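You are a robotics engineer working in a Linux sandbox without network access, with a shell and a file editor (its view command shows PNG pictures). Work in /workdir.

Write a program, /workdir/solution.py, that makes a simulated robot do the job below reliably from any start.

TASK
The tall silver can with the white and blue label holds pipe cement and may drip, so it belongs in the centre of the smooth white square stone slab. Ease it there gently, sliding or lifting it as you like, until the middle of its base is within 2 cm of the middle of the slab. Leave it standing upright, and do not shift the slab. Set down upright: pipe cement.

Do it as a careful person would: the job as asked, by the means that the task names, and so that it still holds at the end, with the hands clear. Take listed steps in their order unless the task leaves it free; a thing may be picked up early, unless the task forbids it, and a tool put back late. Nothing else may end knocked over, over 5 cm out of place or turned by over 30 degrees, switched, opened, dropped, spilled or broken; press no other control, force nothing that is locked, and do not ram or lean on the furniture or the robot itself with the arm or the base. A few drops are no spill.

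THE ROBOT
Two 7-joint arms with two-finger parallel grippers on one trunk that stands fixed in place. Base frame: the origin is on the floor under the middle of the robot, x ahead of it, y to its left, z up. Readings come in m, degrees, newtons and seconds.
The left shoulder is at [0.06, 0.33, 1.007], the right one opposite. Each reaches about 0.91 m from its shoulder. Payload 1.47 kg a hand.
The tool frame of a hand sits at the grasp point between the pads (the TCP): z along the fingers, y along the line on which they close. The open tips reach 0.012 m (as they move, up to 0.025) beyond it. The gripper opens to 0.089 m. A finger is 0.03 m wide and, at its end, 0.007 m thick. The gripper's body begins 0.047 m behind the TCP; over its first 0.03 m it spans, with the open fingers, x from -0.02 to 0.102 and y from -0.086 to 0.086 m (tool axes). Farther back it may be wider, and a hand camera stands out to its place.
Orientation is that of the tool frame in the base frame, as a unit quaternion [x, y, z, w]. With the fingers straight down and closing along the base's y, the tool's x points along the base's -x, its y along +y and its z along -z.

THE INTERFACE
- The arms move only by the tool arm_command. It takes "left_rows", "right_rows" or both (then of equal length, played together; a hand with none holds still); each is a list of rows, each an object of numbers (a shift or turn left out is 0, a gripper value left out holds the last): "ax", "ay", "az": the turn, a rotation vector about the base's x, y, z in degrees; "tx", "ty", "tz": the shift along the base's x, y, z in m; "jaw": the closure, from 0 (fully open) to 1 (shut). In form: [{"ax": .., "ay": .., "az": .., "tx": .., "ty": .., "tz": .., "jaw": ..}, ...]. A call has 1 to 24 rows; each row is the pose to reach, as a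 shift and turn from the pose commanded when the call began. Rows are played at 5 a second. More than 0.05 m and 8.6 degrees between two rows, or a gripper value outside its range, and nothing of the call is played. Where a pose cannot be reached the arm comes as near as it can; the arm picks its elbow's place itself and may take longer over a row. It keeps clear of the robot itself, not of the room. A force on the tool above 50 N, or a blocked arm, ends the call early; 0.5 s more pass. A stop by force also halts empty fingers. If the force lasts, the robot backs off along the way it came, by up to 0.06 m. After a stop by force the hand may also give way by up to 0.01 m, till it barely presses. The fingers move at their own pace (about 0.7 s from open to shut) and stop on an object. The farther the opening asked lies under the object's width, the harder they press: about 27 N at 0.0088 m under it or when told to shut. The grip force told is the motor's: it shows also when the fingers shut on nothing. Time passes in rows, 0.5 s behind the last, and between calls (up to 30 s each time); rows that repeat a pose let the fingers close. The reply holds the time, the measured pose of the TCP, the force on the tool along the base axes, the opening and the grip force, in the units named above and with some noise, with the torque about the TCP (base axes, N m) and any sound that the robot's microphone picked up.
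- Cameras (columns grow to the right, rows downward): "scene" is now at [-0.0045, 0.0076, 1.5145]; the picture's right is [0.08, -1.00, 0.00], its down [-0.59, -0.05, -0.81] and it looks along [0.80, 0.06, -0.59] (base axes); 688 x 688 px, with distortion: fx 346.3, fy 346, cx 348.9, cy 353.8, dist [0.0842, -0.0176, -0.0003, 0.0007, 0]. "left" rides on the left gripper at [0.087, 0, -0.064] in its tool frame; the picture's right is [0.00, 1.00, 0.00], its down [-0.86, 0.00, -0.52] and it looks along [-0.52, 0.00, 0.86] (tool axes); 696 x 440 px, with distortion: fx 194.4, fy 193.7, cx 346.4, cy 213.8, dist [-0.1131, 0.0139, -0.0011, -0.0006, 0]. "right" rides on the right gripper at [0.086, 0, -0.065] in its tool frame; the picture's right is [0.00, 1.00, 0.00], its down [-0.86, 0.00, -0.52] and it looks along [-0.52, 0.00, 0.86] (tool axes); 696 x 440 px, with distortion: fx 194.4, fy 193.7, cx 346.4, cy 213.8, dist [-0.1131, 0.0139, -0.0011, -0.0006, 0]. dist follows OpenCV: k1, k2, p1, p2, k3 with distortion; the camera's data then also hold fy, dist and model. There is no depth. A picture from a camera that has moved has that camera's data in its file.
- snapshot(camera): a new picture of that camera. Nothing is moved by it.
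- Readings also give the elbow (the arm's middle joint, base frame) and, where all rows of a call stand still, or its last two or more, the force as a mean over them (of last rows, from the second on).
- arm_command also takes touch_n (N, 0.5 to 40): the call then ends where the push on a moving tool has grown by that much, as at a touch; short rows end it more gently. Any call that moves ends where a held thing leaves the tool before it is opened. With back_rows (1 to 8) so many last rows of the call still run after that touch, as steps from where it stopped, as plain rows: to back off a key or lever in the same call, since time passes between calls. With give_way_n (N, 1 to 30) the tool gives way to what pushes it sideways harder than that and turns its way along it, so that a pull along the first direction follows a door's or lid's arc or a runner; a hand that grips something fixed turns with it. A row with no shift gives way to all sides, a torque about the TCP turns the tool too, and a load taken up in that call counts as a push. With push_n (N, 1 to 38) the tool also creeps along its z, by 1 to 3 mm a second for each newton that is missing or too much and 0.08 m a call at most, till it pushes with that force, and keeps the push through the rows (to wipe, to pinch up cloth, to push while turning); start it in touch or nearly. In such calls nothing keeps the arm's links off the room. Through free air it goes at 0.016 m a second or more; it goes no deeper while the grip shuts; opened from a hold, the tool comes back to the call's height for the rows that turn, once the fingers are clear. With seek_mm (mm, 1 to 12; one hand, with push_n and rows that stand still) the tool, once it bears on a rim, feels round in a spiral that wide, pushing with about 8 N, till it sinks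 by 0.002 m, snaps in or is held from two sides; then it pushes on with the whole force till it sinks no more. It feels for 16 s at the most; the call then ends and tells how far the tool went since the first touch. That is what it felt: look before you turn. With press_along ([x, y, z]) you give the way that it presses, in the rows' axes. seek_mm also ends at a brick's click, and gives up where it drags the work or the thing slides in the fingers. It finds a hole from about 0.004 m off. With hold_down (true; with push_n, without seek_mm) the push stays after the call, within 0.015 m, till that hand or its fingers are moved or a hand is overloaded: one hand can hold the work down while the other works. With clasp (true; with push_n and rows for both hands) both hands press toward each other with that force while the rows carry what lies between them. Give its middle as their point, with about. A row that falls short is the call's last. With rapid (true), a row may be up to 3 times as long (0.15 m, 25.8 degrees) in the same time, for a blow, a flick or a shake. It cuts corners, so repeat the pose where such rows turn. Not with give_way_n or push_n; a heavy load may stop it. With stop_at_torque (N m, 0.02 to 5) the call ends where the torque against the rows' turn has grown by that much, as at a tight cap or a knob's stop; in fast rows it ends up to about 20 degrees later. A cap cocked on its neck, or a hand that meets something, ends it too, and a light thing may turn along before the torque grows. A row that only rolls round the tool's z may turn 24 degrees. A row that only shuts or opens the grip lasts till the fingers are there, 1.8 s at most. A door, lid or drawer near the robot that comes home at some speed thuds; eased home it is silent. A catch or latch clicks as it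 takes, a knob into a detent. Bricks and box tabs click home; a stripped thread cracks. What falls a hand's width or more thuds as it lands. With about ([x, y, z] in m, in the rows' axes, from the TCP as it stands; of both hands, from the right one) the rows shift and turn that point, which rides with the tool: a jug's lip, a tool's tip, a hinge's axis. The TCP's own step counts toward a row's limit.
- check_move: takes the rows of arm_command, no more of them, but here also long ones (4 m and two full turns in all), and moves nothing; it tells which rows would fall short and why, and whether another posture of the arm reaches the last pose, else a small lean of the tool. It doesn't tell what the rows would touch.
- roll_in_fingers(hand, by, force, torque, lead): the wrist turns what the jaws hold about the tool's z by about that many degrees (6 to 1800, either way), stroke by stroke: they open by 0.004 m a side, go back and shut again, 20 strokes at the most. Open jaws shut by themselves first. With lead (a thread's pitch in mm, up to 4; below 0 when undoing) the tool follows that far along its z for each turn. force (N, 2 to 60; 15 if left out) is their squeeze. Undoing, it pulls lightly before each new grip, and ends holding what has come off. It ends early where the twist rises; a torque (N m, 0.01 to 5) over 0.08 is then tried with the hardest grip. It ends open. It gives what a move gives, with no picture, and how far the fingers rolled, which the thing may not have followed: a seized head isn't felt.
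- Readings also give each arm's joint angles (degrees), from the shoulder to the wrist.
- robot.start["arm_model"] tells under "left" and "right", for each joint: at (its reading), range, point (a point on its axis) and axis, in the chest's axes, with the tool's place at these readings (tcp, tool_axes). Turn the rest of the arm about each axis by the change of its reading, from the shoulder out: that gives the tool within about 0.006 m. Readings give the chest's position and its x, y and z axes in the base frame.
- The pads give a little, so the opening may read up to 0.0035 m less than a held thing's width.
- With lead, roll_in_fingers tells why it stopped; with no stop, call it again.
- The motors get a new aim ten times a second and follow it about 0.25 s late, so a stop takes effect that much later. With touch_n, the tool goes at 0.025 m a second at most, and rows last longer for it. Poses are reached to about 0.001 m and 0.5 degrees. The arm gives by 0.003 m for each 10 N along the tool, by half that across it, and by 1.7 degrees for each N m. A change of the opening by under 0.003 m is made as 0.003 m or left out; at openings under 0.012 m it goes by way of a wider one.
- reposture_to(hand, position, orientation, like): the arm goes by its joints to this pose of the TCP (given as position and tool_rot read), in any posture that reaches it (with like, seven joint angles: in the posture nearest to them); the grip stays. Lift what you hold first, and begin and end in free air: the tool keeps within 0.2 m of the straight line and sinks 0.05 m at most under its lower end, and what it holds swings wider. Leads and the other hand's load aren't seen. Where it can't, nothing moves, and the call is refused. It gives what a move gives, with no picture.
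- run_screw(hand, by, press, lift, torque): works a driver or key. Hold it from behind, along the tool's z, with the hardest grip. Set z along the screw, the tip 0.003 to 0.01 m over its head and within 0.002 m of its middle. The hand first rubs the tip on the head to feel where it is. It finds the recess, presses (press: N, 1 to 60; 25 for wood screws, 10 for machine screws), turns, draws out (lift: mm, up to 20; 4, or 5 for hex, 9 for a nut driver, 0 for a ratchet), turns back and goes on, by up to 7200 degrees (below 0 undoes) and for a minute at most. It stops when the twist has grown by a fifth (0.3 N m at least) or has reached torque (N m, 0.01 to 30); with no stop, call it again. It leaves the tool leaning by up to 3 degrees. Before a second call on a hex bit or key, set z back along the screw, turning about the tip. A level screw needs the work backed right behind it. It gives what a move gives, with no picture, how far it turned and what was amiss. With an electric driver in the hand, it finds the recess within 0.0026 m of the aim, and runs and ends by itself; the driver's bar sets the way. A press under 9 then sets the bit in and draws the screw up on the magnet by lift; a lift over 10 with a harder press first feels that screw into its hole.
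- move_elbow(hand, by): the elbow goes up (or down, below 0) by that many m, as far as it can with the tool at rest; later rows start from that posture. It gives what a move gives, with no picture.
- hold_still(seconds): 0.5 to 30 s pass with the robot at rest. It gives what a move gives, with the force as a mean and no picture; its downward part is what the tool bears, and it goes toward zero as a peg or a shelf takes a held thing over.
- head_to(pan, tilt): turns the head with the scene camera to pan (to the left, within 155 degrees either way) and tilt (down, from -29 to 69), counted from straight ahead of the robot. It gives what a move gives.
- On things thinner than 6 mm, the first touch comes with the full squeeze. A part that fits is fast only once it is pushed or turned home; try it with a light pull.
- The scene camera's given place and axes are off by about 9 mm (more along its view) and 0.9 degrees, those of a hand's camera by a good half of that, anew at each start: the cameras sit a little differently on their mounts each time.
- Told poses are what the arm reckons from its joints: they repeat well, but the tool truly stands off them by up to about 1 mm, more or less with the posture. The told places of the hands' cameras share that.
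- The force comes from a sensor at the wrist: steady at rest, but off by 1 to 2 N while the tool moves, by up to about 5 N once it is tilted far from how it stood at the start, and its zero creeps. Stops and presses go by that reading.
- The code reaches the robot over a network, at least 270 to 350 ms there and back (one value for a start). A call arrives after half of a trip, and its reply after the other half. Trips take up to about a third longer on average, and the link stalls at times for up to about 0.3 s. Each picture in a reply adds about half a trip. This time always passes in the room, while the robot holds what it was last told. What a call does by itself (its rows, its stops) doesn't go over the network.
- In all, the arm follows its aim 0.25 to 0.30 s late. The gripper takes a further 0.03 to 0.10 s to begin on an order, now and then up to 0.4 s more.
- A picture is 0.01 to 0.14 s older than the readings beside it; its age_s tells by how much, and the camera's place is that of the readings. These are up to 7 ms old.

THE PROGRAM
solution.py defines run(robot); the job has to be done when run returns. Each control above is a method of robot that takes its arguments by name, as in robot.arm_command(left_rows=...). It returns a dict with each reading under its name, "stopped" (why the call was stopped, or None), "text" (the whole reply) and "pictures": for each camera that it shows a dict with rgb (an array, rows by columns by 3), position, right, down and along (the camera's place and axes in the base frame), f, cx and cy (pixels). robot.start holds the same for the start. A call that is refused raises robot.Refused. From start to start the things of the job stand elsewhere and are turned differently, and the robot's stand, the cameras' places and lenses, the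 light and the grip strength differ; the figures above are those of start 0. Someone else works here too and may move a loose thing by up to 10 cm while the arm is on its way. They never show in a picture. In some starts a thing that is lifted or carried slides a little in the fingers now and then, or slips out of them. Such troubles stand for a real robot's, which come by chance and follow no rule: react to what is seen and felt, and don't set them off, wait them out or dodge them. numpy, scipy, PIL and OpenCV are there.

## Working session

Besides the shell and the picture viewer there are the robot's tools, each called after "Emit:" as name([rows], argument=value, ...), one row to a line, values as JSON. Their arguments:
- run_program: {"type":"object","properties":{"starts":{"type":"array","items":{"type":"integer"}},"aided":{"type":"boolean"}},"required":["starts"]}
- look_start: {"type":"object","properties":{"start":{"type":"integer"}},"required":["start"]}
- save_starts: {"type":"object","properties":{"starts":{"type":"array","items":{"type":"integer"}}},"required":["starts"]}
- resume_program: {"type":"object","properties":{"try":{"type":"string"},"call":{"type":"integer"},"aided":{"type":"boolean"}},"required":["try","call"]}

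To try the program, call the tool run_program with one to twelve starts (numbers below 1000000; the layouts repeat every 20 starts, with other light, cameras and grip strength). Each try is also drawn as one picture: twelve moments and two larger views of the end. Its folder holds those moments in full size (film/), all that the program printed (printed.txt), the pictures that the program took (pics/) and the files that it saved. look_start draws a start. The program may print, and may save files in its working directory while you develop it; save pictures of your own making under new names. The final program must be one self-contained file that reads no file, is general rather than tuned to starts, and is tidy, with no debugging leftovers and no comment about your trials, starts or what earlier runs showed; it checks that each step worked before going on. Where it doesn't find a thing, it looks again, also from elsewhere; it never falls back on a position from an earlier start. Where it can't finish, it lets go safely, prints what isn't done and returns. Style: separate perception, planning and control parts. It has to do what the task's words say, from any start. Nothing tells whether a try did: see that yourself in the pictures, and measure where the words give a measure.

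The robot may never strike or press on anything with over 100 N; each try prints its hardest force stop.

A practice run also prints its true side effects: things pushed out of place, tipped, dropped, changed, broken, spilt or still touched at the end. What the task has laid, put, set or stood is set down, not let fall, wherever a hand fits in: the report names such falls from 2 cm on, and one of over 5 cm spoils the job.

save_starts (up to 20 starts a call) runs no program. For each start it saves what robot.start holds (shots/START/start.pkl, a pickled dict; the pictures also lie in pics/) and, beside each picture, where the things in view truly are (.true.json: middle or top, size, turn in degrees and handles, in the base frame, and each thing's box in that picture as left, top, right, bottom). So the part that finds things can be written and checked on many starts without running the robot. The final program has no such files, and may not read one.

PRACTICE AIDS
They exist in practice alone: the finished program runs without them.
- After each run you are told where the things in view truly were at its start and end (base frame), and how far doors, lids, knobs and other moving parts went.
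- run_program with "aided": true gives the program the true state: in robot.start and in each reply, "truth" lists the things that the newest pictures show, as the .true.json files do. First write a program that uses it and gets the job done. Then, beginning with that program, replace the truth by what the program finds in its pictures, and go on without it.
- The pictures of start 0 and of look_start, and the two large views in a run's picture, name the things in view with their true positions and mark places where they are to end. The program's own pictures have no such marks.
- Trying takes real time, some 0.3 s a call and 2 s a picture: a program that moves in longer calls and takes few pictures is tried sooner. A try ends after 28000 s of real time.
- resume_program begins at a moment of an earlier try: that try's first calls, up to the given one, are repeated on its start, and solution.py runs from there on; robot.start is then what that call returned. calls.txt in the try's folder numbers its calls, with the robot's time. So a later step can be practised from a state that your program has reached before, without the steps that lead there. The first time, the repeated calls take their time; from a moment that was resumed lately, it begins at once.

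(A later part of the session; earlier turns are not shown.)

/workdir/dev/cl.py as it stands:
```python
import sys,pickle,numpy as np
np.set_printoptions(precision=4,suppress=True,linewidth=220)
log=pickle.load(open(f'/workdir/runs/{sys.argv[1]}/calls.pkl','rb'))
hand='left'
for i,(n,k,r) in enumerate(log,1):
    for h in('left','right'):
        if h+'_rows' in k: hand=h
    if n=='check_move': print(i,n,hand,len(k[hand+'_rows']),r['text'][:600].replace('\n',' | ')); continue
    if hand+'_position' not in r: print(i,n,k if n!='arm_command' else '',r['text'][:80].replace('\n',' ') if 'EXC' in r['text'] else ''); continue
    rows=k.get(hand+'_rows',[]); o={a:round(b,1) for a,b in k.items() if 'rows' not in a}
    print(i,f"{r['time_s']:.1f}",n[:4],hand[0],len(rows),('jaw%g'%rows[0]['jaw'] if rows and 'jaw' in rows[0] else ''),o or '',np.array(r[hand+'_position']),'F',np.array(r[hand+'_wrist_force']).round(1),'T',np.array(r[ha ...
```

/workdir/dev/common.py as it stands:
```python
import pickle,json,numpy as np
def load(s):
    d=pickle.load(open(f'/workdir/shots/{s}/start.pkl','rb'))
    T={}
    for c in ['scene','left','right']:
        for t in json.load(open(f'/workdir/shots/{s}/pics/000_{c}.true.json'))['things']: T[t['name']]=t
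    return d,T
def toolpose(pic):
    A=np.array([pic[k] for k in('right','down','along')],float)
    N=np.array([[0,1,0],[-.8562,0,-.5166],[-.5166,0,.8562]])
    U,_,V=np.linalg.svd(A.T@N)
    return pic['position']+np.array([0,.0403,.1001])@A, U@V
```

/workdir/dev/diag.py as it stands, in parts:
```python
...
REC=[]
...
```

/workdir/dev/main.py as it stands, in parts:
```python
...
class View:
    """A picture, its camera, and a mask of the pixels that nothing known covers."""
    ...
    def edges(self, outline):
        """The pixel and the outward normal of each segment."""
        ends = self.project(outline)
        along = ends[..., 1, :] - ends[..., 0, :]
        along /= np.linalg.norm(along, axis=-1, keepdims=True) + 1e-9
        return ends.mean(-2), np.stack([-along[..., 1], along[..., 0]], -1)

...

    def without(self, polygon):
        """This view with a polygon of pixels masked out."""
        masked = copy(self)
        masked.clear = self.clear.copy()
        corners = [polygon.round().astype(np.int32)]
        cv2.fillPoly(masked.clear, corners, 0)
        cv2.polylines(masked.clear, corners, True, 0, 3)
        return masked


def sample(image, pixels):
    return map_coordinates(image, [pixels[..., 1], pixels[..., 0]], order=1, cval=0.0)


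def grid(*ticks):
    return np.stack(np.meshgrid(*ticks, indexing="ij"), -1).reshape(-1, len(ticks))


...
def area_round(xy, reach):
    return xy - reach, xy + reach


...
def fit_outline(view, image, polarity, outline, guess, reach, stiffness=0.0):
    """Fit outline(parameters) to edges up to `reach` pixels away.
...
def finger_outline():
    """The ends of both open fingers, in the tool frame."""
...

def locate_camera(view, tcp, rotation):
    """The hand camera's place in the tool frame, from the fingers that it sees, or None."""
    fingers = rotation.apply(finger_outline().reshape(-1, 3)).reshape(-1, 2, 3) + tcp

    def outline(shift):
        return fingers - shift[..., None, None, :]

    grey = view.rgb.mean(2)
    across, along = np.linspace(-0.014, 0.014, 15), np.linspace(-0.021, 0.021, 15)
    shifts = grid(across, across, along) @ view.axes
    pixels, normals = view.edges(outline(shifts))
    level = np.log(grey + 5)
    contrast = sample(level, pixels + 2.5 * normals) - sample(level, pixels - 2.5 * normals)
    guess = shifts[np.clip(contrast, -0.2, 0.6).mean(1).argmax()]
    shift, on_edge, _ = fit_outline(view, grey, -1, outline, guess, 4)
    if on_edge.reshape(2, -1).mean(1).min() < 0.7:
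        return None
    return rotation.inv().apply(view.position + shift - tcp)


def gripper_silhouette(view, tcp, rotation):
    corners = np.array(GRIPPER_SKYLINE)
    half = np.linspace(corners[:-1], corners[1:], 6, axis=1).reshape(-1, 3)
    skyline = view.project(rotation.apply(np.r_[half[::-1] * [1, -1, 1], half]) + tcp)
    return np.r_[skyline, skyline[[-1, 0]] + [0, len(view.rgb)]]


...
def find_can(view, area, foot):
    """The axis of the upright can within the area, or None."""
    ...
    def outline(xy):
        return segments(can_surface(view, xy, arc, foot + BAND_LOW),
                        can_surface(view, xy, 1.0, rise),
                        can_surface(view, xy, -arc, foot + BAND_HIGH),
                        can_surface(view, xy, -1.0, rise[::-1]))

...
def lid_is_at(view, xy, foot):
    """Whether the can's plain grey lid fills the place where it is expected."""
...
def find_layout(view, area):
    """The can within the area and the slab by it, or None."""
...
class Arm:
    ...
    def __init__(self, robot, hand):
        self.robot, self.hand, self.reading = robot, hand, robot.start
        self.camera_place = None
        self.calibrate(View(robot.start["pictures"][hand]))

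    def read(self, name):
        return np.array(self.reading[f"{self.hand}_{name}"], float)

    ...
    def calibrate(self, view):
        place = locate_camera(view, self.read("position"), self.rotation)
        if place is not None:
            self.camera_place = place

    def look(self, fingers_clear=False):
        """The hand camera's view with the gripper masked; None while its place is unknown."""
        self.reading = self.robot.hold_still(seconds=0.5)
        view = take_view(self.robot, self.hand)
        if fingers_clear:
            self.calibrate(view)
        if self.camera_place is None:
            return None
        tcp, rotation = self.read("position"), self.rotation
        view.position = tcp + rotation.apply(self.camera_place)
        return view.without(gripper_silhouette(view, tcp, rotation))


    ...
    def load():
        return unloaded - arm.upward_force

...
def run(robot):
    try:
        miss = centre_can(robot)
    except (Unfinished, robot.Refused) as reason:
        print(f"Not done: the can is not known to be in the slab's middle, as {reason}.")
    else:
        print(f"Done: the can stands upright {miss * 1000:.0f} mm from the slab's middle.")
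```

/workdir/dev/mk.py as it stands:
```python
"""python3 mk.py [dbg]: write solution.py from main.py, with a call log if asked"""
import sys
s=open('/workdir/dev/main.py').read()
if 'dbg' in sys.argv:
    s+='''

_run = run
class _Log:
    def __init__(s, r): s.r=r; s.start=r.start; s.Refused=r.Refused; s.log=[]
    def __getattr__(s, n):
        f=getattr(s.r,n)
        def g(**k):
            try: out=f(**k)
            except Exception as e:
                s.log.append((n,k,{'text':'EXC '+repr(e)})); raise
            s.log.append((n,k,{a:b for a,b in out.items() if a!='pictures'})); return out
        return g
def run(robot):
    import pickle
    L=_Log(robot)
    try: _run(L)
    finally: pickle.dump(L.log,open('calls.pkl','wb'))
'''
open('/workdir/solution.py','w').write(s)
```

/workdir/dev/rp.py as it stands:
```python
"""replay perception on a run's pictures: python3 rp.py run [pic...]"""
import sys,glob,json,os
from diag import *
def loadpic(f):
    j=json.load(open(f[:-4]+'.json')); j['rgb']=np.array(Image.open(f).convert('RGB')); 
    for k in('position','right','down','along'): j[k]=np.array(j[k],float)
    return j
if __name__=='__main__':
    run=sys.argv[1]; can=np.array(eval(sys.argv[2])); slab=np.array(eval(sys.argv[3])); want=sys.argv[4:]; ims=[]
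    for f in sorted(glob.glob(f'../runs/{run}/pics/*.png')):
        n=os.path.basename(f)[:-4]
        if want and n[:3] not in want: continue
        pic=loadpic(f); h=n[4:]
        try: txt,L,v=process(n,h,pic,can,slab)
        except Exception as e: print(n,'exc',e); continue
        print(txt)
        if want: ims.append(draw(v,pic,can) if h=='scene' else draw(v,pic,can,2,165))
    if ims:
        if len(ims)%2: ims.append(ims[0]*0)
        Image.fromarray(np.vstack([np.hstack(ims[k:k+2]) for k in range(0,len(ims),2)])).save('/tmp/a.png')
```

Emit:
run_program(starts=[21,23,24,26,29,30,31,33,34,36,37,38])

```text
start 21: the program ran to its end; ended at 60 s after 34 calls; force stops 0; side effects: none; picture: runs/007_start21/film.png
truly, at the start (base frame, m): pipe cement can middle [0.492, -0.019, 0.959], turned 90.0 degrees; quartz sample middle [0.553, -0.093, 0.866], turned 90.0 degrees
truly, at the end (base frame, m): pipe cement can middle [0.554, -0.092, 0.959], turned 91.0 degrees; quartz sample middle [0.553, -0.093, 0.866], turned 90.0 degrees
truly, parts that move: laser level switch turns from -25 (shut) to 25 (open) degrees: -25 at the start, -25 to -25 on the way, -25 at the end
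Done: the can stands upright 1 mm from the slab's middle.

start 23: the program ran to its end; ended at 61 s after 34 calls; force stops 0; side effects: none; picture: runs/007_start23/film.png
truly, at the start (base frame, m): pipe cement can middle [0.551, 0.161, 0.959], turned 153.0 degrees; quartz sample middle [0.645, 0.18, 0.866], turned 153.0 degrees
truly, at the end (base frame, m): pipe cement can middle [0.646, 0.182, 0.959], turned 152.0 degrees; quartz sample middle [0.645, 0.18, 0.866], turned 153.0 degrees
truly, parts that move: laser level switch turns from -25 (shut) to 25 (open) degrees: -25 at the start, -25 to -25 on the way, -25 at the end
Done: the can stands upright 0 mm from the slab's middle.

start 24: the program ran to its end; ended at 56 s after 34 calls; force stops 0; side effects: none; picture: runs/007_start24/film.png
truly, at the start (base frame, m): pipe cement can middle [0.638, 0.064, 0.959], turned 16.0 degrees; quartz sample middle [0.583, -0.015, 0.866], turned 16.0 degrees
truly, at the end (base frame, m): pipe cement can middle [0.584, -0.015, 0.959], turned 16.0 degrees; quartz sample middle [0.583, -0.015, 0.866], turned 16.0 degrees
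truly, parts that move: laser level switch turns from -25 (shut) to 25 (open) degrees: -25 at the start, -25 to -25 on the way, -25 at the end
Done: the can stands upright 1 mm from the slab's middle.

start 26: the program ran to its end; ended at 58 s after 34 calls; force stops 0; side effects: none; picture: runs/007_start26/film.png
truly, at the start (base frame, m): pipe cement can middle [0.766, 0.009, 0.959], turned -62.0 degrees; quartz sample middle [0.678, 0.048, 0.866], turned -62.0 degrees
truly, at the end (base frame, m): pipe cement can middle [0.679, 0.047, 0.959], turned -62.0 degrees; quartz sample middle [0.678, 0.048, 0.866], turned -62.0 degrees
truly, parts that move: laser level switch turns from -25 (shut) to 25 (open) degrees: -25 at the start, -25 to -25 on the way, -25 at the end
Done: the can stands upright 1 mm from the slab's middle.

start 29: the program ran to its end; ended at 59 s after 34 calls; force stops 0; side effects: none; picture: runs/007_start29/film.png
truly, at the start (base frame, m): pipe cement can middle [0.633, -0.111, 0.959], turned -85.0 degrees; quartz sample middle [0.566, -0.042, 0.866], turned -85.0 degrees
truly, at the end (base frame, m): pipe cement can middle [0.568, -0.045, 0.959], turned -85.0 degrees; quartz sample middle [0.566, -0.042, 0.866], turned -85.0 degrees; drawer front middle [0.75, 0.22, 0.869], turned -90.0 degrees
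truly, parts that move: laser level switch turns from -25 (shut) to 25 (open) degrees: -25 at the start, -25 to -25 on the way, -25 at the end
Done: the can stands upright 1 mm from the slab's middle.

start 30: the program ran to its end; ended at 60 s after 34 calls; force stops 0; side effects: none; picture: runs/007_start30/film.png
truly, at the start (base frame, m): pipe cement can middle [0.537, 0.081, 0.959], turned 98.0 degrees; quartz sample middle [0.607, 0.015, 0.866], turned 98.0 degrees
truly, at the end (base frame, m): pipe cement can middle [0.608, 0.015, 0.959], turned 98.0 degrees; quartz sample middle [0.607, 0.015, 0.866], turned 98.0 degrees; laser level switch middle [0.851, -0.067, 0.975], turned to -25.0 degrees (shut -25.0, open 25.0)
truly, parts that move: laser level switch turns from -25 (shut) to 25 (open) degrees: -25 at the start, -25 to -25 on the way, -25 at the end
Done: the can stands upright 1 mm from the slab's middle.

start 31: the program ran to its end; ended at 226 s after 143 calls; force stops 0; side effects: none; picture: runs/007_start31/film.png
truly, at the start (base frame, m): pipe cement can middle [0.508, -0.007, 0.959], turned 93.0 degrees; quartz sample middle [0.572, -0.079, 0.866], turned 93.0 degrees
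truly, at the end (base frame, m): pipe cement can middle [0.508, -0.007, 0.959], turned 93.0 degrees; quartz sample middle [0.572, -0.079, 0.866], turned 93.0 degrees
Not done: the can is not known to be in the slab's middle, as the hand camera does not find the can and the slab.

start 33: the program ran to its end; ended at 60 s after 34 calls; force stops 0; side effects: none; picture: runs/007_start33/film.png
truly, at the start (base frame, m): pipe cement can middle [0.693, -0.022, 0.959], turned -89.0 degrees; quartz sample middle [0.631, 0.052, 0.866], turned -89.0 degrees
truly, at the end (base frame, m): pipe cement can middle [0.63, 0.049, 0.959], turned -89.0 degrees; quartz sample middle [0.631, 0.052, 0.866], turned -89.0 degrees
truly, parts that move: laser level switch turns from -25 (shut) to 25 (open) degrees: -25 at the start, -25 to -25 on the way, -25 at the end
Done: the can stands upright 3 mm from the slab's middle.

start 34: the program ran to its end; ended at 56 s after 34 calls; force stops 0; side effects: none; picture: runs/007_start34/film.png
truly, at the start (base frame, m): pipe cement can middle [0.506, 0.098, 0.959], turned 166.0 degrees; quartz sample middle [0.593, 0.139, 0.866], turned 166.0 degrees
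truly, at the end (base frame, m): pipe cement can middle [0.594, 0.141, 0.959], turned 166.0 degrees; quartz sample middle [0.593, 0.139, 0.866], turned 166.0 degrees
Done: the can stands upright 0 mm from the slab's middle.

start 36: the program ran to its end; ended at 62 s after 34 calls; force stops 0; side effects: none; picture: runs/007_start36/film.png
truly, at the start (base frame, m): pipe cement can middle [0.685, 0.002, 0.959], turned 19.0 degrees; quartz sample middle [0.633, -0.079, 0.866], turned 19.0 degrees
truly, at the end (base frame, m): pipe cement can middle [0.633, -0.078, 0.959], turned 19.0 degrees; quartz sample middle [0.633, -0.079, 0.866], turned 19.0 degrees
truly, parts that move: laser level switch turns from -25 (shut) to 25 (open) degrees: -25 at the start, -25 to -25 on the way, -25 at the end
Done: the can stands upright 2 mm from the slab's middle.

start 37: the program ran to its end; ended at 91 s after 56 calls; force stops 0; side effects: none; picture: runs/007_start37/film.png
truly, at the start (base frame, m): pipe cement can middle [0.618, -0.022, 0.959], turned -117.0 degrees; quartz sample middle [0.598, 0.072, 0.866], turned -117.0 degrees
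truly, at the end (base frame, m): pipe cement can middle [0.597, 0.074, 0.959], turned -117.0 degrees; quartz sample middle [0.598, 0.072, 0.866], turned -117.0 degrees
truly, parts that move: laser level switch turns from -25 (shut) to 25 (open) degrees: -25 at the start, -25 to -25 on the way, -25 at the end
The can no longer hangs free in the fingers; taking it anew.
Done: the can stands upright 1 mm from the slab's middle.

start 38: the program ran to its end; ended at 60 s after 38 calls; force stops 0; side effects: none; picture: runs/007_start38/film.png
truly, at the start (base frame, m): pipe cement can middle [0.79, 0.227, 0.959], turned -43.0 degrees; quartz sample middle [0.694, 0.235, 0.866], turned -43.0 degrees
truly, at the end (base frame, m): pipe cement can middle [0.695, 0.237, 0.959], turned -43.0 degrees; quartz sample middle [0.694, 0.235, 0.866], turned -43.0 degrees
Done: the can stands upright 3 mm from the slab's middle.
```

```bash
cd /workdir/dev && python3 cl.py 007_start31 | head -14; ls ../runs/007_start31/pics/*.png | head -8; python3 rp.py 007_start31 0.508,-0.007 0.572,-0.079 | head -8; python3 rp.py 007_start31 0.508,-0.007 0.572,-0.079 $(ls ../runs/007_start31/pics/*.png | sed -n 4,6p | xargs -n1 basename | cut -c1-3); python3 cl.py 007_start38 | cut -c1-150
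```

```text
1 2.6 arm_ l 9   [0.3292 0.3706 1.2201] F [-0.1  0.   0. ] T [0.01 0.   0.  ] o 0.0888 g 0.1   
2 4.9 arm_ r 7   [ 0.3302 -0.3698  1.22  ] F [-0.1  0.5  0.3] T [-0.04 -0.03  0.  ] o 0.0888 g 0.1   
3 snapshot {'camera': 'scene'} 
4 check_move left 11 every row is in reach
5 10.7 arm_ l 17   [0.3974 0.0701 1.1998] F [ 0.4 -0.4  0. ] T [-0.01  0.04  0.04] o 0.0888 g 0.1   
6 12.2 arm_ l 3   [0.3969 0.0697 1.1114] F [ 0.  -0.1 -0.1] T [-0.03  0.04  0.03] o 0.0888 g 0.0   
7 13.5 hold l 0  {'seconds': 0.5} [0.3967 0.0697 1.1119] F [ 0.5 -0.7 -0.1] T [0.02 0.06 0.06] o 0.0888 g 0.0   
8 snapshot {'camera': 'left'} 
9 15.4 arm_ l 3   [0.3739 0.0886 1.1718] F [ 0.4 -0.3 -0.2] T [0.   0.03 0.03] o 0.0888 g 0.0   
10 16.7 hold l 0  {'seconds': 0.5} [0.3736 0.0882 1.1719] F [ 0.3 -0.5 -0.2] T [0.02 0.04 0.03] o 0.0888 g 0.1   
11 snapshot {'camera': 'left'} 
12 18.5 arm_ l 2   [0.3732 0.0878 1.1997] F [ 0.2 -0.4 -0.2] T [-0.01  0.02  0.06] o 0.0888 g 0.0   
13 22.7 arm_ l 17   [0.3304 0.3705 1.22  ] F [ 0.6  0.2 -0.1] T [0.   0.07 0.  ] o 0.0888 g 0.1   
14 23.8 arm_ r 1   [ 0.33   -0.3701  1.2199] F [-0.3  0.   0. ] T [-0.01 -0.04  0.  ] o 0.0888 g 0.1   
../runs/007_start31/pics/000_left.png
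../runs/007_start31/pics/000_right.png
../runs/007_start31/pics/000_scene.png
../runs/007_start31/pics/003_scene.png
../runs/007_start31/pics/009_left.png
../runs/007_start31/pics/013_left.png
../runs/007_start31/pics/018_scene.png
../runs/007_start31/pics/024_left.png
000_left exc tuple index out of range
000_right exc tuple index out of range
000_scene band 0.99/0.29 56/56 58/63 56/63 58/63 can[  7.4 -14.7] slab[  9.2 -17.4]
003_scene band 0.99/0.29 56/56 58/63 58/63 58/63 can[  7.5 -14.8] slab[  9.2 -17.3]
009_left exc tuple index out of range
013_left exc tuple index out of range
018_scene band 0.99/0.29 56/56 58/63 58/63 57/63 can[  7.5 -14.8] slab[  9.1 -17.3]
024_left exc tuple index out of range
003_scene band 0.99/0.29 56/56 58/63 58/63 58/63 can[  7.5 -14.8] slab[  9.2 -17.3]
009_left exc tuple index out of range
013_left exc tuple index out of range
1 1.8 arm_ l 5   [0.33   0.3702 1.2196] F [ 0.1 -0.1  0. ] T [0.03 0.03 0.  ] o 0.0887 g 0.1   
2 4.9 arm_ r 11   [ 0.3302 -0.3703  1.2198] F [-0.3  0.  -0.2] T [-0.01 -0.05 -0.01] o 0.0887 g 0.0   
3 snapshot {'camera': 'scene'} 
4 check_move left 11 every row is in reach
5 11.0 arm_ l 20   [0.4797 0.2504 1.1997] F [0.1 0.2 0.3] T [-0.02  0.06 -0.02] o 0.0887 g 0.1   
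6 12.4 arm_ l 3   [0.479  0.2494 1.1123] F [ 0.2 -0.4  0.2] T [0.03 0.07 0.05] o 0.0887 g 0.0   
7 13.7 hold l 0  {'seconds': 0.5} [0.4791 0.2496 1.1126] F [-0.1 -0.1  0.5] T [0.02 0.07 0.02] o 0.0887 g 0.1   
8 snapshot {'camera': 'left'} 
9 check_move left 6 every row is in reach
10 15.8 arm_ l 1   [0.4977 0.271  1.1121] F [-0.3 -0.2 -0.3] T [ 0.02 -0.05  0.04] o 0.0887 g 0.1   
11 17.1 hold l 0  {'seconds': 0.5} [0.498  0.2715 1.1124] F [-0.2  0.   0.2] T [0.   0.02 0.  ] o 0.0887 g 0.0   
12 snapshot {'camera': 'left'} 
13 check_move left 6 every row is in reach
14 20.6 arm_ l 7   [0.6898 0.2443 1.1115] F [ 0.  -0.2  0.3] T [-0.01  0.05  0.04] o 0.0887 g 0.2   
15 21.9 hold l 0  {'seconds': 0.5} [0.6899 0.2439 1.1115] F [ 0.2 -0.1  0.5] T [0.   0.09 0.03] o 0.0887 g 0.1   
16 snapshot {'camera': 'left'} 
17 27.0 arm_ l 19  {'touch_n': 3.5} [0.6919 0.2425 1.0173] F [-0.2 -0.1  0.7] T [-0.01  0.09  0.02] o 0.0887 g 0.0   
18 28.3 hold l 0  {'seconds': 0.5} [0.6919 0.2425 1.0174] F [-0.2  0.   0.8] T [-0.01  0.11  0.01] o 0.0887 g 0.1   
19 snapshot {'camera': 'left'} 
20 31.1 arm_ l 8  {'touch_n': 3.5} [0.7301 0.2371 1.017 ] F [-0.1 -0.2  0.4] T [-0.01  0.06  0.03] o 0.0887 g 0.1   
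21 32.4 hold l 0  {'seconds': 0.5} [0.7299 0.2372 1.0167] F [-0.2  0.   0.4] T [-0.01  0.06  0.01] o 0.0887 g 0.0   
22 snapshot {'camera': 'left'} 
23 36.1 arm_ l 12  {'touch_n': 3.5} [0.7846 0.2293 1.0169] F [-0.2 -0.1  0.5] T [-0.01  0.08  0.04] o 0.0887 g 0.0   
24 37.4 hold l 0  {'seconds': 0.5} [0.7844 0.2291 1.0173] F [-0.3 -0.1  0.4] T [-0.02  0.07  0.02] o 0.0887 g 0.1   
25 snapshot {'camera': 'left'} 
26 39.4 arm_ l 3 jaw1  [0.7844 0.2288 1.0174] F [ 1.  -0.5  1.7] T [0.   0.17 0.03] o 0.08 g 23.9   
27 41.2 arm_ l 4   [0.7849 0.2289 1.0258] F [ 0.1  0.  -5.5] T [-0.01  0.11  0.01] o 0.08 g 23.7   
28 43.0 arm_ l 5  {'touch_n': 3.5} [0.76   0.2315 1.0274] F [ 0.5 -0.3 -5.3] T [0.01 0.14 0.05] o 0.08 g 24.0   
29 44.8 arm_ l 5  {'touch_n': 3.5} [0.7369 0.2341 1.0268] F [ 0.2  0.  -5.2] T [0.   0.15 0.01] o 0.08 g 24.1   
30 46.6 arm_ l 5  {'touch_n': 3.5} [0.713  0.2348 1.027 ] F [ 0.1 -0.3 -5.3] T [0.   0.14 0.04] o 0.08 g 23.6   
31 48.4 arm_ l 5  {'touch_n': 3.5} [0.6892 0.2374 1.0272] F [ 0.  -0.2 -5.3] T [0.01 0.14 0.05] o 0.08 g 23.3   
32 50.7 arm_ l 7  {'touch_n': 3.5} [0.6893 0.2377 1.0175] F [ 0.1  0.3 -3. ] T [-0.07  0.17  0.  ] o 0.08 g 23.6 stopped in row 7 (left hand): the for
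33 52.3 arm_ l 3 jaw0  [0.6893 0.2376 1.0174] F [0.1 0.  0.5] T [-0.02  0.09  0.02] o 0.0887 g 0.1   
34 55.3 arm_ l 10   [0.5959 0.2501 1.0173] F [ 0.3 -0.1  0.5] T [-0.01  0.09  0.03] o 0.0887 g 0.1   
35 56.9 arm_ l 4   [0.5957 0.2502 1.1126] F [ 0.1 -0.4  1.2] T [0.01 0.18 0.07] o 0.0887 g 0.0   
36 58.5 arm_ l 4   [0.4972 0.2666 1.1116] F [-0.1 -0.3  0.1] T [0.03 0.04 0.05] o 0.0887 g 0.2   
37 59.8 hold l 0  {'seconds': 0.5} [0.4975 0.2667 1.112 ] F [ 0.  -0.1  0.2] T [0.01 0.05 0.01] o 0.0887 g 0.0   
38 snapshot {'camera': 'left'} Exception ignored on flushing sys.stdout:
BrokenPipeError: [Errno 32] Broken pipe
```

```bash
cd /workdir/dev && cat > fg.py <<'E'
import sys
from rp import *
ims=[]
for f in sys.argv[1:]:
    pic=loadpic(f); v=S.View(pic); p,M=toolpose(pic); R=Rotation.from_matrix(M); REC.clear()
    m=S.locate_camera(v,p,R); view,outline,guess,(par,ok,seen)=REC[0]
    print(f,m,'guess',R.inv().apply(guess)*1000,'fit',R.inv().apply(par)*1000,ok.reshape(2,-1).mean(1)*100)
    K=3; im=cv2.resize(pic['rgb'],None,fx=K,fy=K,interpolation=cv2.INTER_CUBIC)
    im=(255*(im/255.)**0.7).astype(np.uint8)
    for q in view.edges(outline(guess))[0]: cv2.circle(im,tuple(int(x) for x in ((q+.5)*K-.5).round()),1,(0,128,255),-1)
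    for q,o in zip(view.edges(outline(par))[0],ok): cv2.circle(im,tuple(int(x) for x in ((q+.5)*K-.5).round()),2,(0,255,0) if o else (255,0,0),-1)
    ims.append(im[210*K:350*K,200*K:500*K])
if len(ims)%2: ims.append(ims[0]*0)
Image.fromarray(np.vstack([np.hstack(ims[k:k+2]) for k in range(0,len(ims),2)])).save('/tmp/a.png')
E
python3 fg.py ../runs/007_start31/pics/{000_left,000_right,009_left,013_left}.png
```

```text
../runs/007_start31/pics/000_left.png None guess [-3.1  2.   5.1] fit [-4.1  1.8  5.7] [44.4 92.6]
../runs/007_start31/pics/000_right.png None guess [2.  2.  8.2] fit [0.7 2.5 7.1] [55.6 88.9]
../runs/007_start31/pics/009_left.png None guess [-4.8  2.   4.1] fit [-4.2  2.1  3.2] [96.3 29.6]
../runs/007_start31/pics/013_left.png None guess [-4.8  2.   4.1] fit [-4.1  1.9  2.6] [88.9 51.9]
```

View /tmp/a.png

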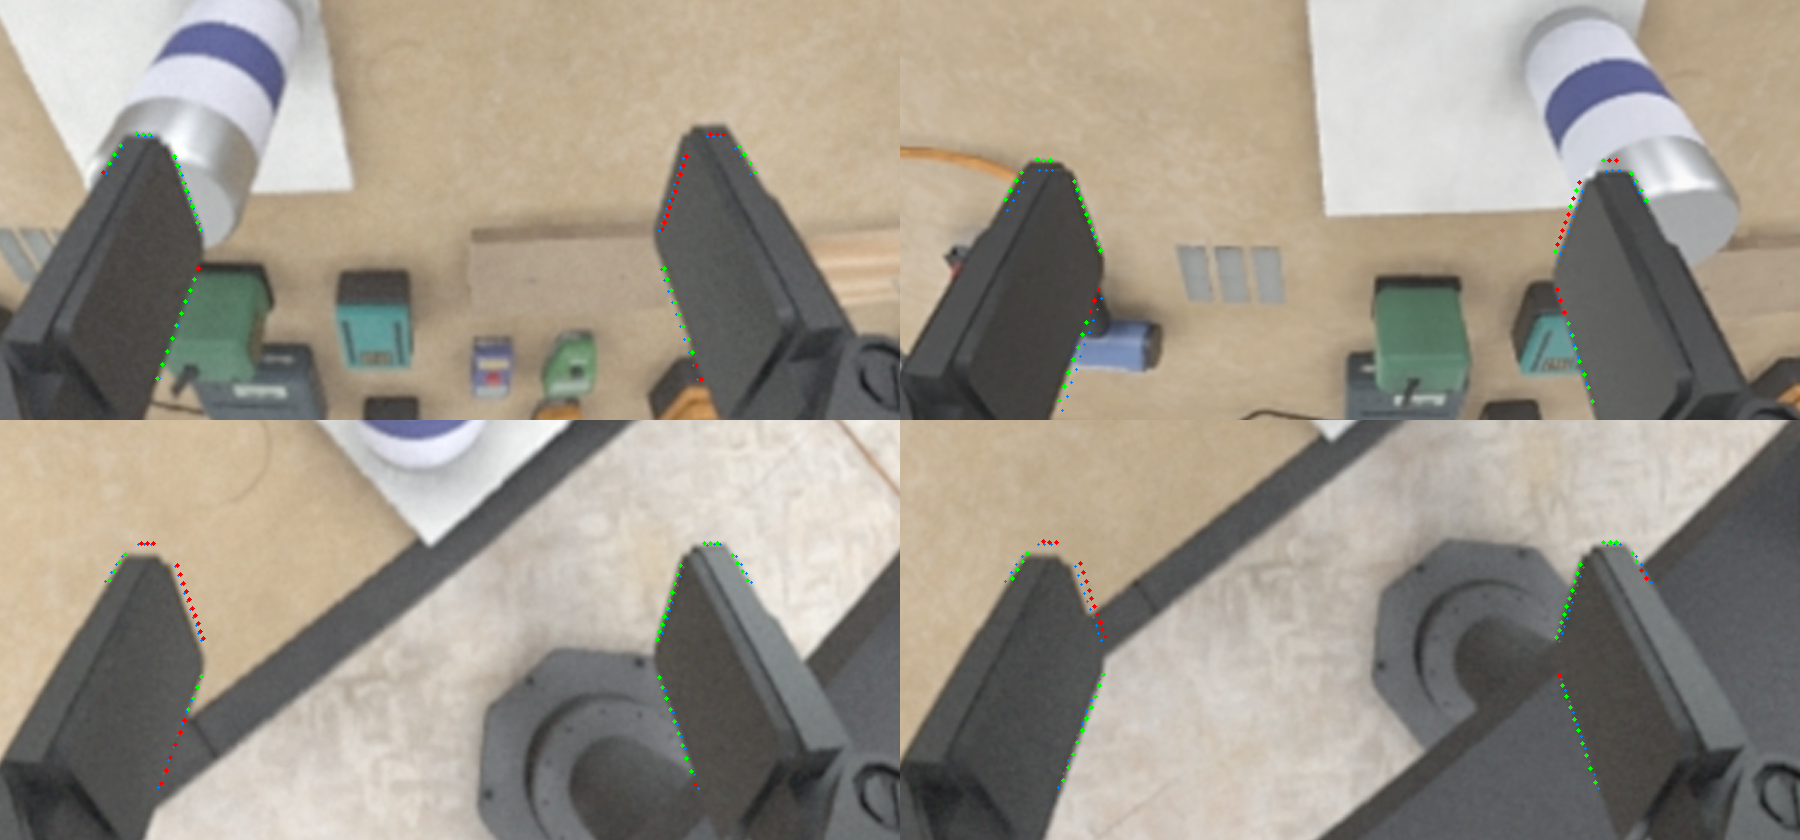

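```bash
cd /workdir/dev && python3 - <<'E'
s=open('main.py').read()
def rep(a,b):
    global s
    assert s.count(a)==1,a
    s=s.replace(a,b)
a=s.index('def locate_camera'); b=s.index('def gripper_silhouette')
s=s[:a]+'''def find_mount_error(view, tcp, rotation):
    """How the hand camera sits off its told pose, from the fingers that it sees, or None.

    The error is a shift along the camera's axes and a roll about its line of sight.
    """
    fingers = rotation.apply(finger_outline().reshape(-1, 3)) + tcp - view.position
    fingers = fingers.reshape(-1, 2, 3) @ view.axes.T

    def outline(error):
        return (fingers - error[:3]) @ roll_matrix(error[3]) @ view.axes + view.position

    grey = view.rgb.mean(2)
    across, along = np.linspace(-0.014, 0.014, 15), np.linspace(-0.021, 0.021, 15)
    shifts = grid(across, across, along)
    pixels, normals = view.edges(outline(np.zeros(4)) - (shifts @ view.axes)[:, None, None])
    level = np.log(grey + 5)
    contrast = sample(level, pixels + 2.5 * normals) - sample(level, pixels - 2.5 * normals)
    shift = shifts[np.clip(contrast, -0.2, 0.6).mean(1).argmax()]
    error, on_edge, _ = fit_outline(view, grey, -1, outline, np.r_[shift, 0], 6)
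    return error if on_edge.reshape(2, -1).mean(1).min() >= 0.7 else None


'''+s[b:]
rep('''    def without(self, polygon):''','''    def corrected(self, mount_error):
        """This view with its camera where it truly sits."""
        true = copy(self)
        true.position = self.position + mount_error[:3] @ self.axes
        true.axes = roll_matrix(mount_error[3]).T @ self.axes
        return true

    def without(self, polygon):''')
rep('''def sample(image, pixels):''','''def roll_matrix(angle):
    return Rotation.from_euler("z", angle).as_matrix()


def sample(image, pixels):''')
rep('''        self.camera_place = None
''','''        self.mount_error = None
''')
rep('''        place = locate_camera(view, self.read("position"), self.rotation)
        if place is not None:
            self.camera_place = place
''','''        error = find_mount_error(view, self.read("position"), self.rotation)
        if error is not None:
            self.mount_error = error
''')
rep('''        if self.camera_place is None:
            return None
        tcp, rotation = self.read("position"), self.rotation
        view.position = tcp + rotation.apply(self.camera_place)
        return view.without(gripper_silhouette(view, tcp, rotation))
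''','''        if self.mount_error is None:
            return None
        view = view.corrected(self.mount_error)
        return view.without(gripper_silhouette(view, self.read("position"), self.rotation))
''')
open('main.py','w').write(s)
E
python3 mk.py dbg
cat > truth.txt <<'E'
0 .627 .092 .684 .015
1 .492 -.019 .553 -.093
2 .562 .056 .574 .151
3 .551 .161 .645 .18
E
python3 - <<'E'
from common import *
for s in range(20):
    d,T=load(s); print(s,T['pipe cement can']['centre'],T['quartz sample']['centre'])
E
rm truth.txt
```

```text
0 [0.627, 0.092, 0.959] [0.684, 0.015, 0.866]
1 [0.492, -0.019, 0.959] [0.553, -0.093, 0.866]
2 [0.562, 0.056, 0.959] [0.574, 0.151, 0.866]
3 [0.551, 0.161, 0.959] [0.645, 0.18, 0.866]
4 [0.638, 0.064, 0.959] [0.583, -0.015, 0.866]
5 [0.523, -0.156, 0.959] [0.598, -0.217, 0.866]
6 [0.766, 0.009, 0.959] [0.678, 0.048, 0.866]
7 [0.72, 0.332, 0.959] [0.633, 0.292, 0.866]
8 [0.796, 0.059, 0.959] [0.702, 0.038, 0.866]
9 [0.633, -0.111, 0.959] [0.566, -0.042, 0.866]
10 [0.537, 0.081, 0.959] [0.607, 0.015, 0.866]
11 [0.508, -0.007, 0.959] [0.572, -0.079, 0.866]
12 [0.703, 0.198, 0.959] [0.641, 0.272, 0.866]
13 [0.693, -0.022, 0.959] [0.631, 0.052, 0.866]
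14 [0.506, 0.098, 0.959] [0.593, 0.139, 0.866]
15 [0.8, 0.076, 0.959] [0.705, 0.061, 0.866]
16 [0.685, 0.002, 0.959] [0.633, -0.079, 0.866]
17 [0.618, -0.022, 0.959] [0.598, 0.072, 0.866]
18 [0.79, 0.227, 0.959] [0.694, 0.235, 0.866]
19 [0.733, 0.319, 0.959] [0.65, 0.271, 0.866]
```

```bash
cd /workdir/dev && cat > ev.py <<'E'
"""replay perception of logged runs up to the first grip: python3 ev.py glob"""
import sys,glob,json,os,re
from common import *
import main as S, cv2
from PIL import Image
from scipy.spatial.transform import Rotation
from multiprocessing import Pool
np.set_printoptions(precision=1,suppress=True,linewidth=220,floatmode='fixed')
REC=[]
_f=S.fit_outline
def fit(view,image,pol,outline,guess,reach,**k):
    r=_f(view,image,pol,outline,guess,reach,**k); REC.append((view,outline,guess,r)); return r
S.fit_outline=fit
SC=[]
_b=S.band_scores
def bs(v,p,f):
    r=_b(v,p,f); far=np.linalg.norm(p-p[r.argmax()],axis=1)>.06; SC.append((r.max(),r[far].max() if far.any() else 0)); return r
S.band_scores=bs
def loadpic(f):
    j=json.load(open(f[:-4]+'.json')); j['rgb']=np.array(Image.open(f).convert('RGB')); 
    for k in('position','right','down','along'): j[k]=np.array(j[k],float)
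    return j
def snaps(run):
    log=pickle.load(open(run+'/calls.pkl','rb')); pics=[f for f in sorted(glob.glob(run+'/pics/*.png')) if '/000_' not in f]
    last=None; grips=0; k=0
    for n,kw,r in log:
        if 'left_position' in r: last=r
        if n=='arm_command' and any(v[0].get('jaw')==1 for a,v in kw.items() if 'rows' in a): grips+=1
        if n=='snapshot':
            assert kw['camera'] in pics[k]
            yield pics[k],kw['camera'],last,grips; k+=1
def one(run):
    s=int(run.split('start')[1]); _,T=load(s%20); can=np.array(T['pipe cement can']['centre'][:2]); slab=np.array(T['quartz sample']['centre'][:2])
    out=[]; err={}; n=0
    for h in('left','right'):
        pic=loadpic(f'{run}/pics/000_{h}.png'); p,M=toolpose(pic); REC.clear()
        err[h]=S.find_mount_error(S.View(pic),p,Rotation.from_matrix(M))
        out.append(f"  start {h} fing {REC[0][3][1].reshape(2,-1).mean(1).min():.2f} {REC[0][3][0]*[1000,1000,1000,57.3]}")
    for f,h,r,grips in snaps(run):
        n+=1
        if grips or n>7: break
        v=S.View(loadpic(f)); REC.clear(); SC.clear(); txt='  '+os.path.basename(f)[:-4]
        if h=='scene':
            L=S.find_layout(v,S.WORK_AREA); txt+=f' band {SC[0][0]:.2f}/{SC[0][1]:.2f} '+' '.join(f'{r[1].sum()}/{r[2].sum()}' for *_,r in REC)
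            out.append(txt+(' NONE' if L is None else f' can{(L.can-can)*1000} slab{(L.slab.middle-slab)*1000}')); continue
        p=np.array(r[h+'_position']); R=Rotation.from_quat(r[h+'_tool_rot']); M=R.as_matrix()
        pitch=np.degrees(np.arcsin(-M[2,2])); A=np.array([M[:2,2]/np.linalg.norm(M[:2,2]),M[:2,1]])
        if pitch>30:
            e=S.find_mount_error(v,p,R); txt+=f" fing {REC[0][3][1].reshape(2,-1).mean(1).min():.2f} {REC[0][3][0]*[1000,1000,1000,57.3]}"; REC.clear()
            if e is not None: err[h]=e
        if err[h] is None: out.append(txt+' NOCAL'); continue
        v=v.corrected(err[h]); v=v.without(S.gripper_silhouette(v,p,R))
        if pitch>30:
            L=S.find_layout(v,S.area_round(can+.0013,.2)); txt+=f' band {SC[0][0]:.2f}/{SC[0][1]:.2f} '+' '.join(f'{r[1].sum()}/{r[2].sum()}' for *_,r in REC)
            txt+=' NONE' if L is None else f' can{A@(L.can-can)*1000} slab{A@(L.slab.middle-slab)*1000}'
        elif np.linalg.norm(p[:2]-can)>.03:
            c=S.find_can(v,S.area_round(can+.0013,.04),S.SLAB_TOP); txt+=f' gap {np.linalg.norm(p[:2]-can):.2f} band {SC[0][0]:.2f} '+' '.join(f'{r[1].sum()}/{r[2].sum()}' for *_,r in REC)
            txt+=' NONE' if c is None else f' can{A@(c-can)*1000}'
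        else: txt+=f' lid {S.lid_is_at(v,can,S.SLAB_TOP)} tcp{A@(p[:2]-can)*1000}'
        out.append(txt)
    return run+'\n'+'\n'.join(out)
if __name__=='__main__':
    runs=[r for g in sys.argv[1:] for r in sorted(glob.glob('../runs/'+g)) if os.path.exists(r+'/calls.pkl')]
    with Pool(4) as P:
        for t in P.imap(one,runs): print(t)
E
nproc; time python3 ev.py '006*' '007*'
```

```text
2
../runs/006_start0
  start left fing 0.96 [-1.2  5.8 11.1 -0.0]
  start right fing 1.00 [-3.3  5.5 -5.1  0.4]
  004_scene band 0.99/0.28 54/56 65/68 65/68 37/75 can[ 12.5 -21.4] slab[ 14.0 -21.8]
  010_right fing 1.00 [-3.4  6.4 -5.8  0.5] band 0.99/0.24 52/56 75/75 45/75 44/76 can[ 0.3 -0.5] slab[2.9 0.2]
  015_right gap 0.10 band 0.98 47/56 can[ 0.7 -0.9]
  019_right gap 0.10 band 1.00 55/56 can[-0.4 -1.0]
  023_right gap 0.06 band 0.94 53/56 can[-0.4 -0.8]
  026_right lid True tcp[-6.8 -0.9]
../runs/006_start12
  start left fing 0.89 [ 2.8 -1.3  1.7 -0.0]
  start right fing 0.96 [1.0 4.6 5.8 0.2]
  003_scene band 0.85/0.24 46/56 74/74 74/74 74/74 can[-17.6  -6.5] slab[-5.3 -7.2]
  009_left fing 0.81 [ 3.8 -1.2  1.8 -0.0] band 0.99/0.23 51/56 80/80 37/80 34/77 can[-0.4 -0.5] slab[2.4 0.1]
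  014_left gap 0.10 band 0.80 52/56 can[ 0.3 -0.8]
  018_left gap 0.10 band 0.98 52/56 can[ 0.0 -0.6]
  022_left gap 0.06 band 0.91 54/56 can[ 0.2 -0.8]
  025_left lid True tcp[-6.3 -0.5]
../runs/006_start15
  start left fing 0.96 [-0.2 -1.8 11.0  0.1]
  start right fing 0.93 [ 3.6 -2.0  3.7 -0.4]
  004_scene band 0.98/0.27 45/56 74/81 74/81 74/81 can[-6.6 -2.9] slab[ 1.2 -8.0]
  010_left fing 0.85 [ 0.4 -1.8 11.1 -0.0] band 0.90/0.27 49/56 84/84 84/84 84/84 can[-2.3 -1.9] slab[ 0.8 -1.0]
  015_left gap 0.10 band 0.78 53/56 can[-0.5 -1.3]
  019_left gap 0.10 band 0.98 52/56 can[-0.6 -1.1]
  023_left gap 0.06 band 0.90 54/56 can[-0.1 -1.2]
  026_left lid True tcp[-6.8 -1.8]
../runs/006_start2
  start left fing 1.00 [ 0.5  3.3 -1.2 -0.3]
  start right fing 0.93 [ 1.1  0.1 10.2 -0.2]
  004_scene band 1.00/0.28 51/56 78/78 78/78 43/79 can[  3.1 -21.4] slab[  6.3 -20.0]
  010_right fing 1.00 [ 1.8  0.7  9.6 -0.3] band 0.86/0.23 51/56 66/66 66/66 66/66 can[-0.5 -0.5] slab[ 1.0 -0.8]
  015_right gap 0.10 band 0.84 50/56 can[-0.0 -0.3]
  019_right gap 0.10 band 0.99 52/56 can[-0.6 -0.4]
  023_right gap 0.06 band 0.85 52/56 can[-0.3 -0.2]
  026_right lid True tcp[-6.0 -0.6]
../runs/006_start5
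  start left fing 0.96 [2.6 1.7 3.0 0.1]
  start right fing 0.89 [ 2.2 -0.3 -4.2 -0.1]
  004_scene band 0.99/0.29 56/56 80/81 81/82 80/81 can[12.0  1.9] slab[17.7  0.8]
  010_left fing 1.00 [3.3 2.5 3.2 0.0] band 0.81/0.22 54/56 85/85 25/30 25/35 can[-0.0 -1.0] slab[-0.2 -0.5]
  015_left gap 0.10 band 0.85 55/56 can[ 0.4 -0.8]
  019_left gap 0.10 band 0.93 54/56 can[ 0.0 -0.3]
  023_left gap 0.06 band 0.84 55/56 can[ 0.8 -0.3]
  027_left lid True tcp[-6.0 -0.3]
../runs/006_start7
  start left fing 1.00 [0.9 2.5 4.9 0.1]
  start right fing 1.00 [ 3.7 -0.8  0.9  0.1]
  004_scene band 0.90/0.27 50/56 77/82 79/82 19/86 can[-3.8  7.6] slab[-2.4  8.3]
  010_left fing 0.78 [0.6 2.2 5.3 0.0] band 0.98/0.29 48/56 84/84 84/84 38/77 can[-3.3 -0.0] slab[-1.1  0.2]
  015_left gap 0.10 band 0.80 48/56 can[0.1 0.3]
  019_left gap 0.10 band 0.94 46/56 can[-0.3  0.4]
  023_left gap 0.06 band 0.89 51/56 can[ 0.4 -0.0]
  026_left lid True tcp[-6.0  0.6]
../runs/007_start21
  start left fing 0.96 [-3.3 -2.4 -0.5  0.3]
  start right fing 0.89 [-3.9  5.5 -1.1 -0.3]
  004_scene band 0.99/0.28 53/56 65/65 65/65 65/65 can[ 5.4 -1.4] slab[ 7.8 -2.9]
  010_left fing 0.85 [-3.4 -3.1  0.0  0.3] band 0.96/0.23 52/56 85/85 42/79 85/85 can[-0.5 -1.7] slab[-0.8 -1.3]
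  015_left gap 0.10 band 0.99 53/56 can[ 0.3 -2.1]
  019_left gap 0.10 band 1.00 56/56 can[-0.5 -1.8]
  023_left gap 0.06 band 1.00 56/56 can[ 0.2 -1.6]
  027_left lid True tcp[-6.7 -1.4]
../runs/007_start23
  start left fing 0.89 [-0.9 -0.3  2.4 -0.4]
  start right fing 1.00 [-6.7 -3.8  2.0 -0.1]
  004_scene band 1.00/0.29 55/56 72/74 70/73 71/74 can[ 4.3 -3.6] slab[10.0 -2.2]
  010_right fing 0.89 [-5.7 -4.0  1.7 -0.1] band 0.99/0.24 49/56 81/81 27/86 25/96 can[ 0.8 -0.5] slab[ 3.0 -1.7]
  015_right gap 0.10 band 1.00 50/56 can[ 1.1 -0.6]
  019_right gap 0.10 band 1.00 56/56 can[ 0.3 -0.1]
  023_right gap 0.06 band 1.00 55/56 can[ 0.6 -0.1]
  027_right lid True tcp[-5.2  0.3]
../runs/007_start24
  start left fing 1.00 [ 2.8 -1.2 -2.0 -0.2]
  start right fing 1.00 [ 0.8  0.0 -0.7  0.4]
  003_scene band 1.00/0.29 50/56 85/85 85/85 44/84 can[ 3.4 -0.3] slab[ 2.4 -2.5]
  009_left fing 0.93 [ 3.4 -0.4 -1.8 -0.3] band 0.91/0.25 54/56 79/79 79/79 79/79 can[-0.3 -0.1] slab[1.1 0.4]
  014_left gap 0.10 band 0.90 51/56 can[1.0 0.4]
  018_left gap 0.10 band 0.97 54/56 can[0.2 0.2]
  022_left gap 0.06 band 0.89 56/56 can[0.6 0.3]
  025_left lid True tcp[-6.1  0.4]
../runs/007_start26
  start left fing 1.00 [ 0.4 -8.9  3.6 -0.1]
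  start right fing 1.00 [ 2.2  6.4  3.0 -0.4]
  003_scene band 0.89/0.26 45/56 75/80 77/80 77/80 can[-7.3  8.2] slab[-1.1  7.7]
  009_left fing 0.78 [-0.3 -9.3  4.0 -0.1] band 1.00/0.27 49/56 82/82 30/81 40/81 can[-0.0 -0.6] slab[ 1.8 -0.1]
  014_left gap 0.10 band 0.88 48/56 can[ 1.1 -1.1]
  018_left gap 0.10 band 0.98 52/56 can[ 0.9 -0.6]
  022_left gap 0.06 band 0.90 52/56 can[ 1.2 -0.7]
  025_left lid True tcp[-5.3 -0.6]
../runs/007_start29
  start left fing 0.93 [ 1.5  5.3 -7.9 -0.3]
  start right fing 0.85 [-1.5 -0.4 -1.1  0.4]
  004_scene band 0.77/0.21 46/56 75/78 74/78 74/78 can[ 2.7 -5.0] slab[ 7.7 -7.5]
  010_left fing 0.93 [ 1.1  5.8 -7.9 -0.2] band 0.98/0.28 47/56 82/82 38/81 82/82 can[2.0 0.6] slab[4.3 1.2]
  015_left gap 0.10 band 0.80 47/56 can[1.7 0.2]
  019_left gap 0.10 band 0.94 50/56 can[0.3 0.1]
  023_left gap 0.06 band 0.82 51/56 can[0.5 0.0]
  026_left lid True tcp[-5.4 -0.1]
../runs/007_start30
  start left fing 1.00 [-1.0 -4.5  3.4  0.1]
  start right fing 0.93 [-3.0 -5.4 -3.2  0.1]
  003_scene band 0.97/0.29 54/56 64/64 65/65 64/64 can[-5.1  1.3] slab[-2.4  1.5]
  009_right fing 0.81 [-2.5 -4.9 -3.6  0.1] band 0.92/0.23 50/56 71/71 71/71 70/70 can[-0.3 -0.7] slab[ 0.6 -1.1]
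  014_right gap 0.10 band 0.87 47/56 can[ 1.0 -1.4]
  018_right gap 0.10 band 1.00 54/56 can[-0.5 -0.9]
  022_right gap 0.06 band 0.88 52/56 can[ 0.1 -0.9]
  026_right lid True tcp[-5.7 -1.0]
../runs/007_start31
  start left fing 0.93 [3.3 1.3 5.8 1.2]
  start right fing 0.89 [ 1.5 -4.9  6.2 -0.9]
  003_scene band 0.99/0.29 56/56 58/63 58/63 58/63 can[  7.5 -14.8] slab[  9.2 -17.3]
  009_left fing 0.74 [3.4 1.3 6.1 1.2] band 0.90/0.24 52/56 84/84 84/84 35/77 can[ 0.0 -0.9] slab[-0.6 -1.6]
  013_left fing 0.85 [3.0 1.0 6.0 1.1] band 0.83/0.25 47/56 95/95 95/95 39/81 can[-0.3 -1.7] slab[-0.8 -2.3]
  018_scene band 0.99/0.29 56/56 58/63 58/63 57/63 can[  7.5 -14.8] slab[  9.1 -17.3]
  024_left fing 0.74 [3.1 1.2 6.0 1.2] band 0.90/0.24 52/56 84/84 84/84 34/74 can[-0.2 -1.0] slab[-0.6 -1.6]
  028_left fing 0.81 [3.1 0.6 6.1 1.2] band 0.84/0.25 49/56 96/96 96/96 38/81 can[-0.1 -1.4] slab[-0.9 -2.0]
  033_scene band 0.99/0.29 56/56 58/63 58/63 58/63 can[  7.4 -14.9] slab[  9.1 -17.1]
../runs/007_start33
  start left fing 1.00 [-3.3 -3.8  3.7  0.1]
  start right fing 0.93 [-1.0  5.1 -0.9 -0.2]
  004_scene band 0.89/0.24 51/56 78/78 78/78 78/78 can[-29.5   2.9] slab[-24.5   2.5]
  010_right fing 0.96 [-2.2  6.2 -1.3 -0.2] band 0.98/0.26 53/56 81/81 46/82 22/80 can[-2.7 -0.2] slab[-3.0  1.2]
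  015_right gap 0.10 band 0.79 51/56 can[-1.0  0.0]
  019_right gap 0.10 band 0.99 53/56 can[-1.1 -0.4]
  023_right gap 0.06 band 0.83 53/56 can[-0.5 -0.6]
  026_right lid True tcp[-6.3 -0.1]
../runs/007_start34
  start left fing 0.81 [-4.1 -2.8  1.5 -0.5]
  start right fing 0.93 [-2.3  1.7 -6.9 -0.1]
  003_scene band 1.00/0.29 55/56 73/78 74/78 46/74 can[-4.9  2.3] slab[-3.0  2.4]
  009_right fing 1.00 [-1.7  2.7 -7.5 -0.0] band 0.85/0.23 51/56 83/83 83/83 24/96 can[ 0.8 -1.4] slab[ 2.5 -2.2]
  014_right gap 0.10 band 0.83 50/56 can[ 1.5 -1.9]
  018_right gap 0.10 band 0.99 54/56 can[ 0.4 -1.2]
  022_right gap 0.06 band 0.95 54/56 can[ 0.6 -1.1]
  025_right lid True tcp[-5.7 -0.7]
../runs/007_start36
  start left fing 0.96 [-3.0  1.7 -2.9  0.0]
  start right fing 0.85 [ 3.0  0.6  6.0 -0.6]
  004_scene band 0.84/0.26 51/56 85/85 85/85 49/83 can[11.6  1.4] slab[9.6 1.2]
  010_left fing 0.78 [-2.6  1.6 -2.6 -0.0] band 0.97/0.26 55/56 71/73 43/75 47/71 can[-1.4 -1.7] slab[-1.5 -2.6]
  015_left gap 0.10 band 0.99 49/56 can[-0.0 -2.0]
  019_left gap 0.10 band 1.00 55/56 can[-0.4 -0.8]
  023_left gap 0.06 band 0.98 55/56 can[-0.2 -0.8]
  027_left lid True tcp[-6.2 -0.7]
../runs/007_start37
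  start left fing 0.96 [-1.1  5.2  5.9 -0.1]
  start right fing 1.00 [-2.3  1.8  1.6 -0.2]
  003_scene band 1.00/0.31 52/56 75/78 8/96 74/78 can[-14.6   5.7] slab[-11.0   5.0]
  009_right fing 0.96 [-1.9  1.3  1.5 -0.2] band 0.85/0.24 50/56 73/73 73/73 32/73 can[-1.2 -0.8] slab[-0.1 -1.1]
  014_right gap 0.10 band 0.76 49/56 can[-0.6 -0.9]
  018_right gap 0.10 band 0.99 51/56 can[-0.6 -0.5]
  022_right gap 0.06 band 0.84 51/56 can[-0.0 -0.4]
  025_right lid True tcp[-6.5 -0.4]
../runs/007_start38
  start left fing 0.93 [ 4.1 -1.4 16.4  0.7]
  start right fing 0.96 [  1.5   0.6 -10.3   0.5]
  003_scene band 0.90/0.27 48/56 71/81 60/81 8/96 can[-28.5 -30.2] slab[-19.5 -30.8]
  009_left fing 0.96 [ 4.8 -1.7 16.6  0.6] band 0.99/0.26 52/56 83/83 83/83 39/81 can[-1.2 -0.9] slab[ 1.0 -0.5]
  014_left fing 0.93 [ 4.7 -1.3 16.7  0.7] band 1.00/0.26 50/56 82/82 82/82 82/82 can[-1.2 -1.2] slab[ 0.9 -0.6]
  018_left gap 0.10 band 0.88 48/56 can[ 0.6 -1.0]
  023_left gap 0.10 band 0.99 51/56 can[ 0.2 -1.0]
  026_left gap 0.06 band 0.87 50/56 can[ 0.6 -0.5]
  030_left lid True tcp[-5.8 -1.3]
real	0m13.917s
user	0m25.474s
sys	0m1.445s
```

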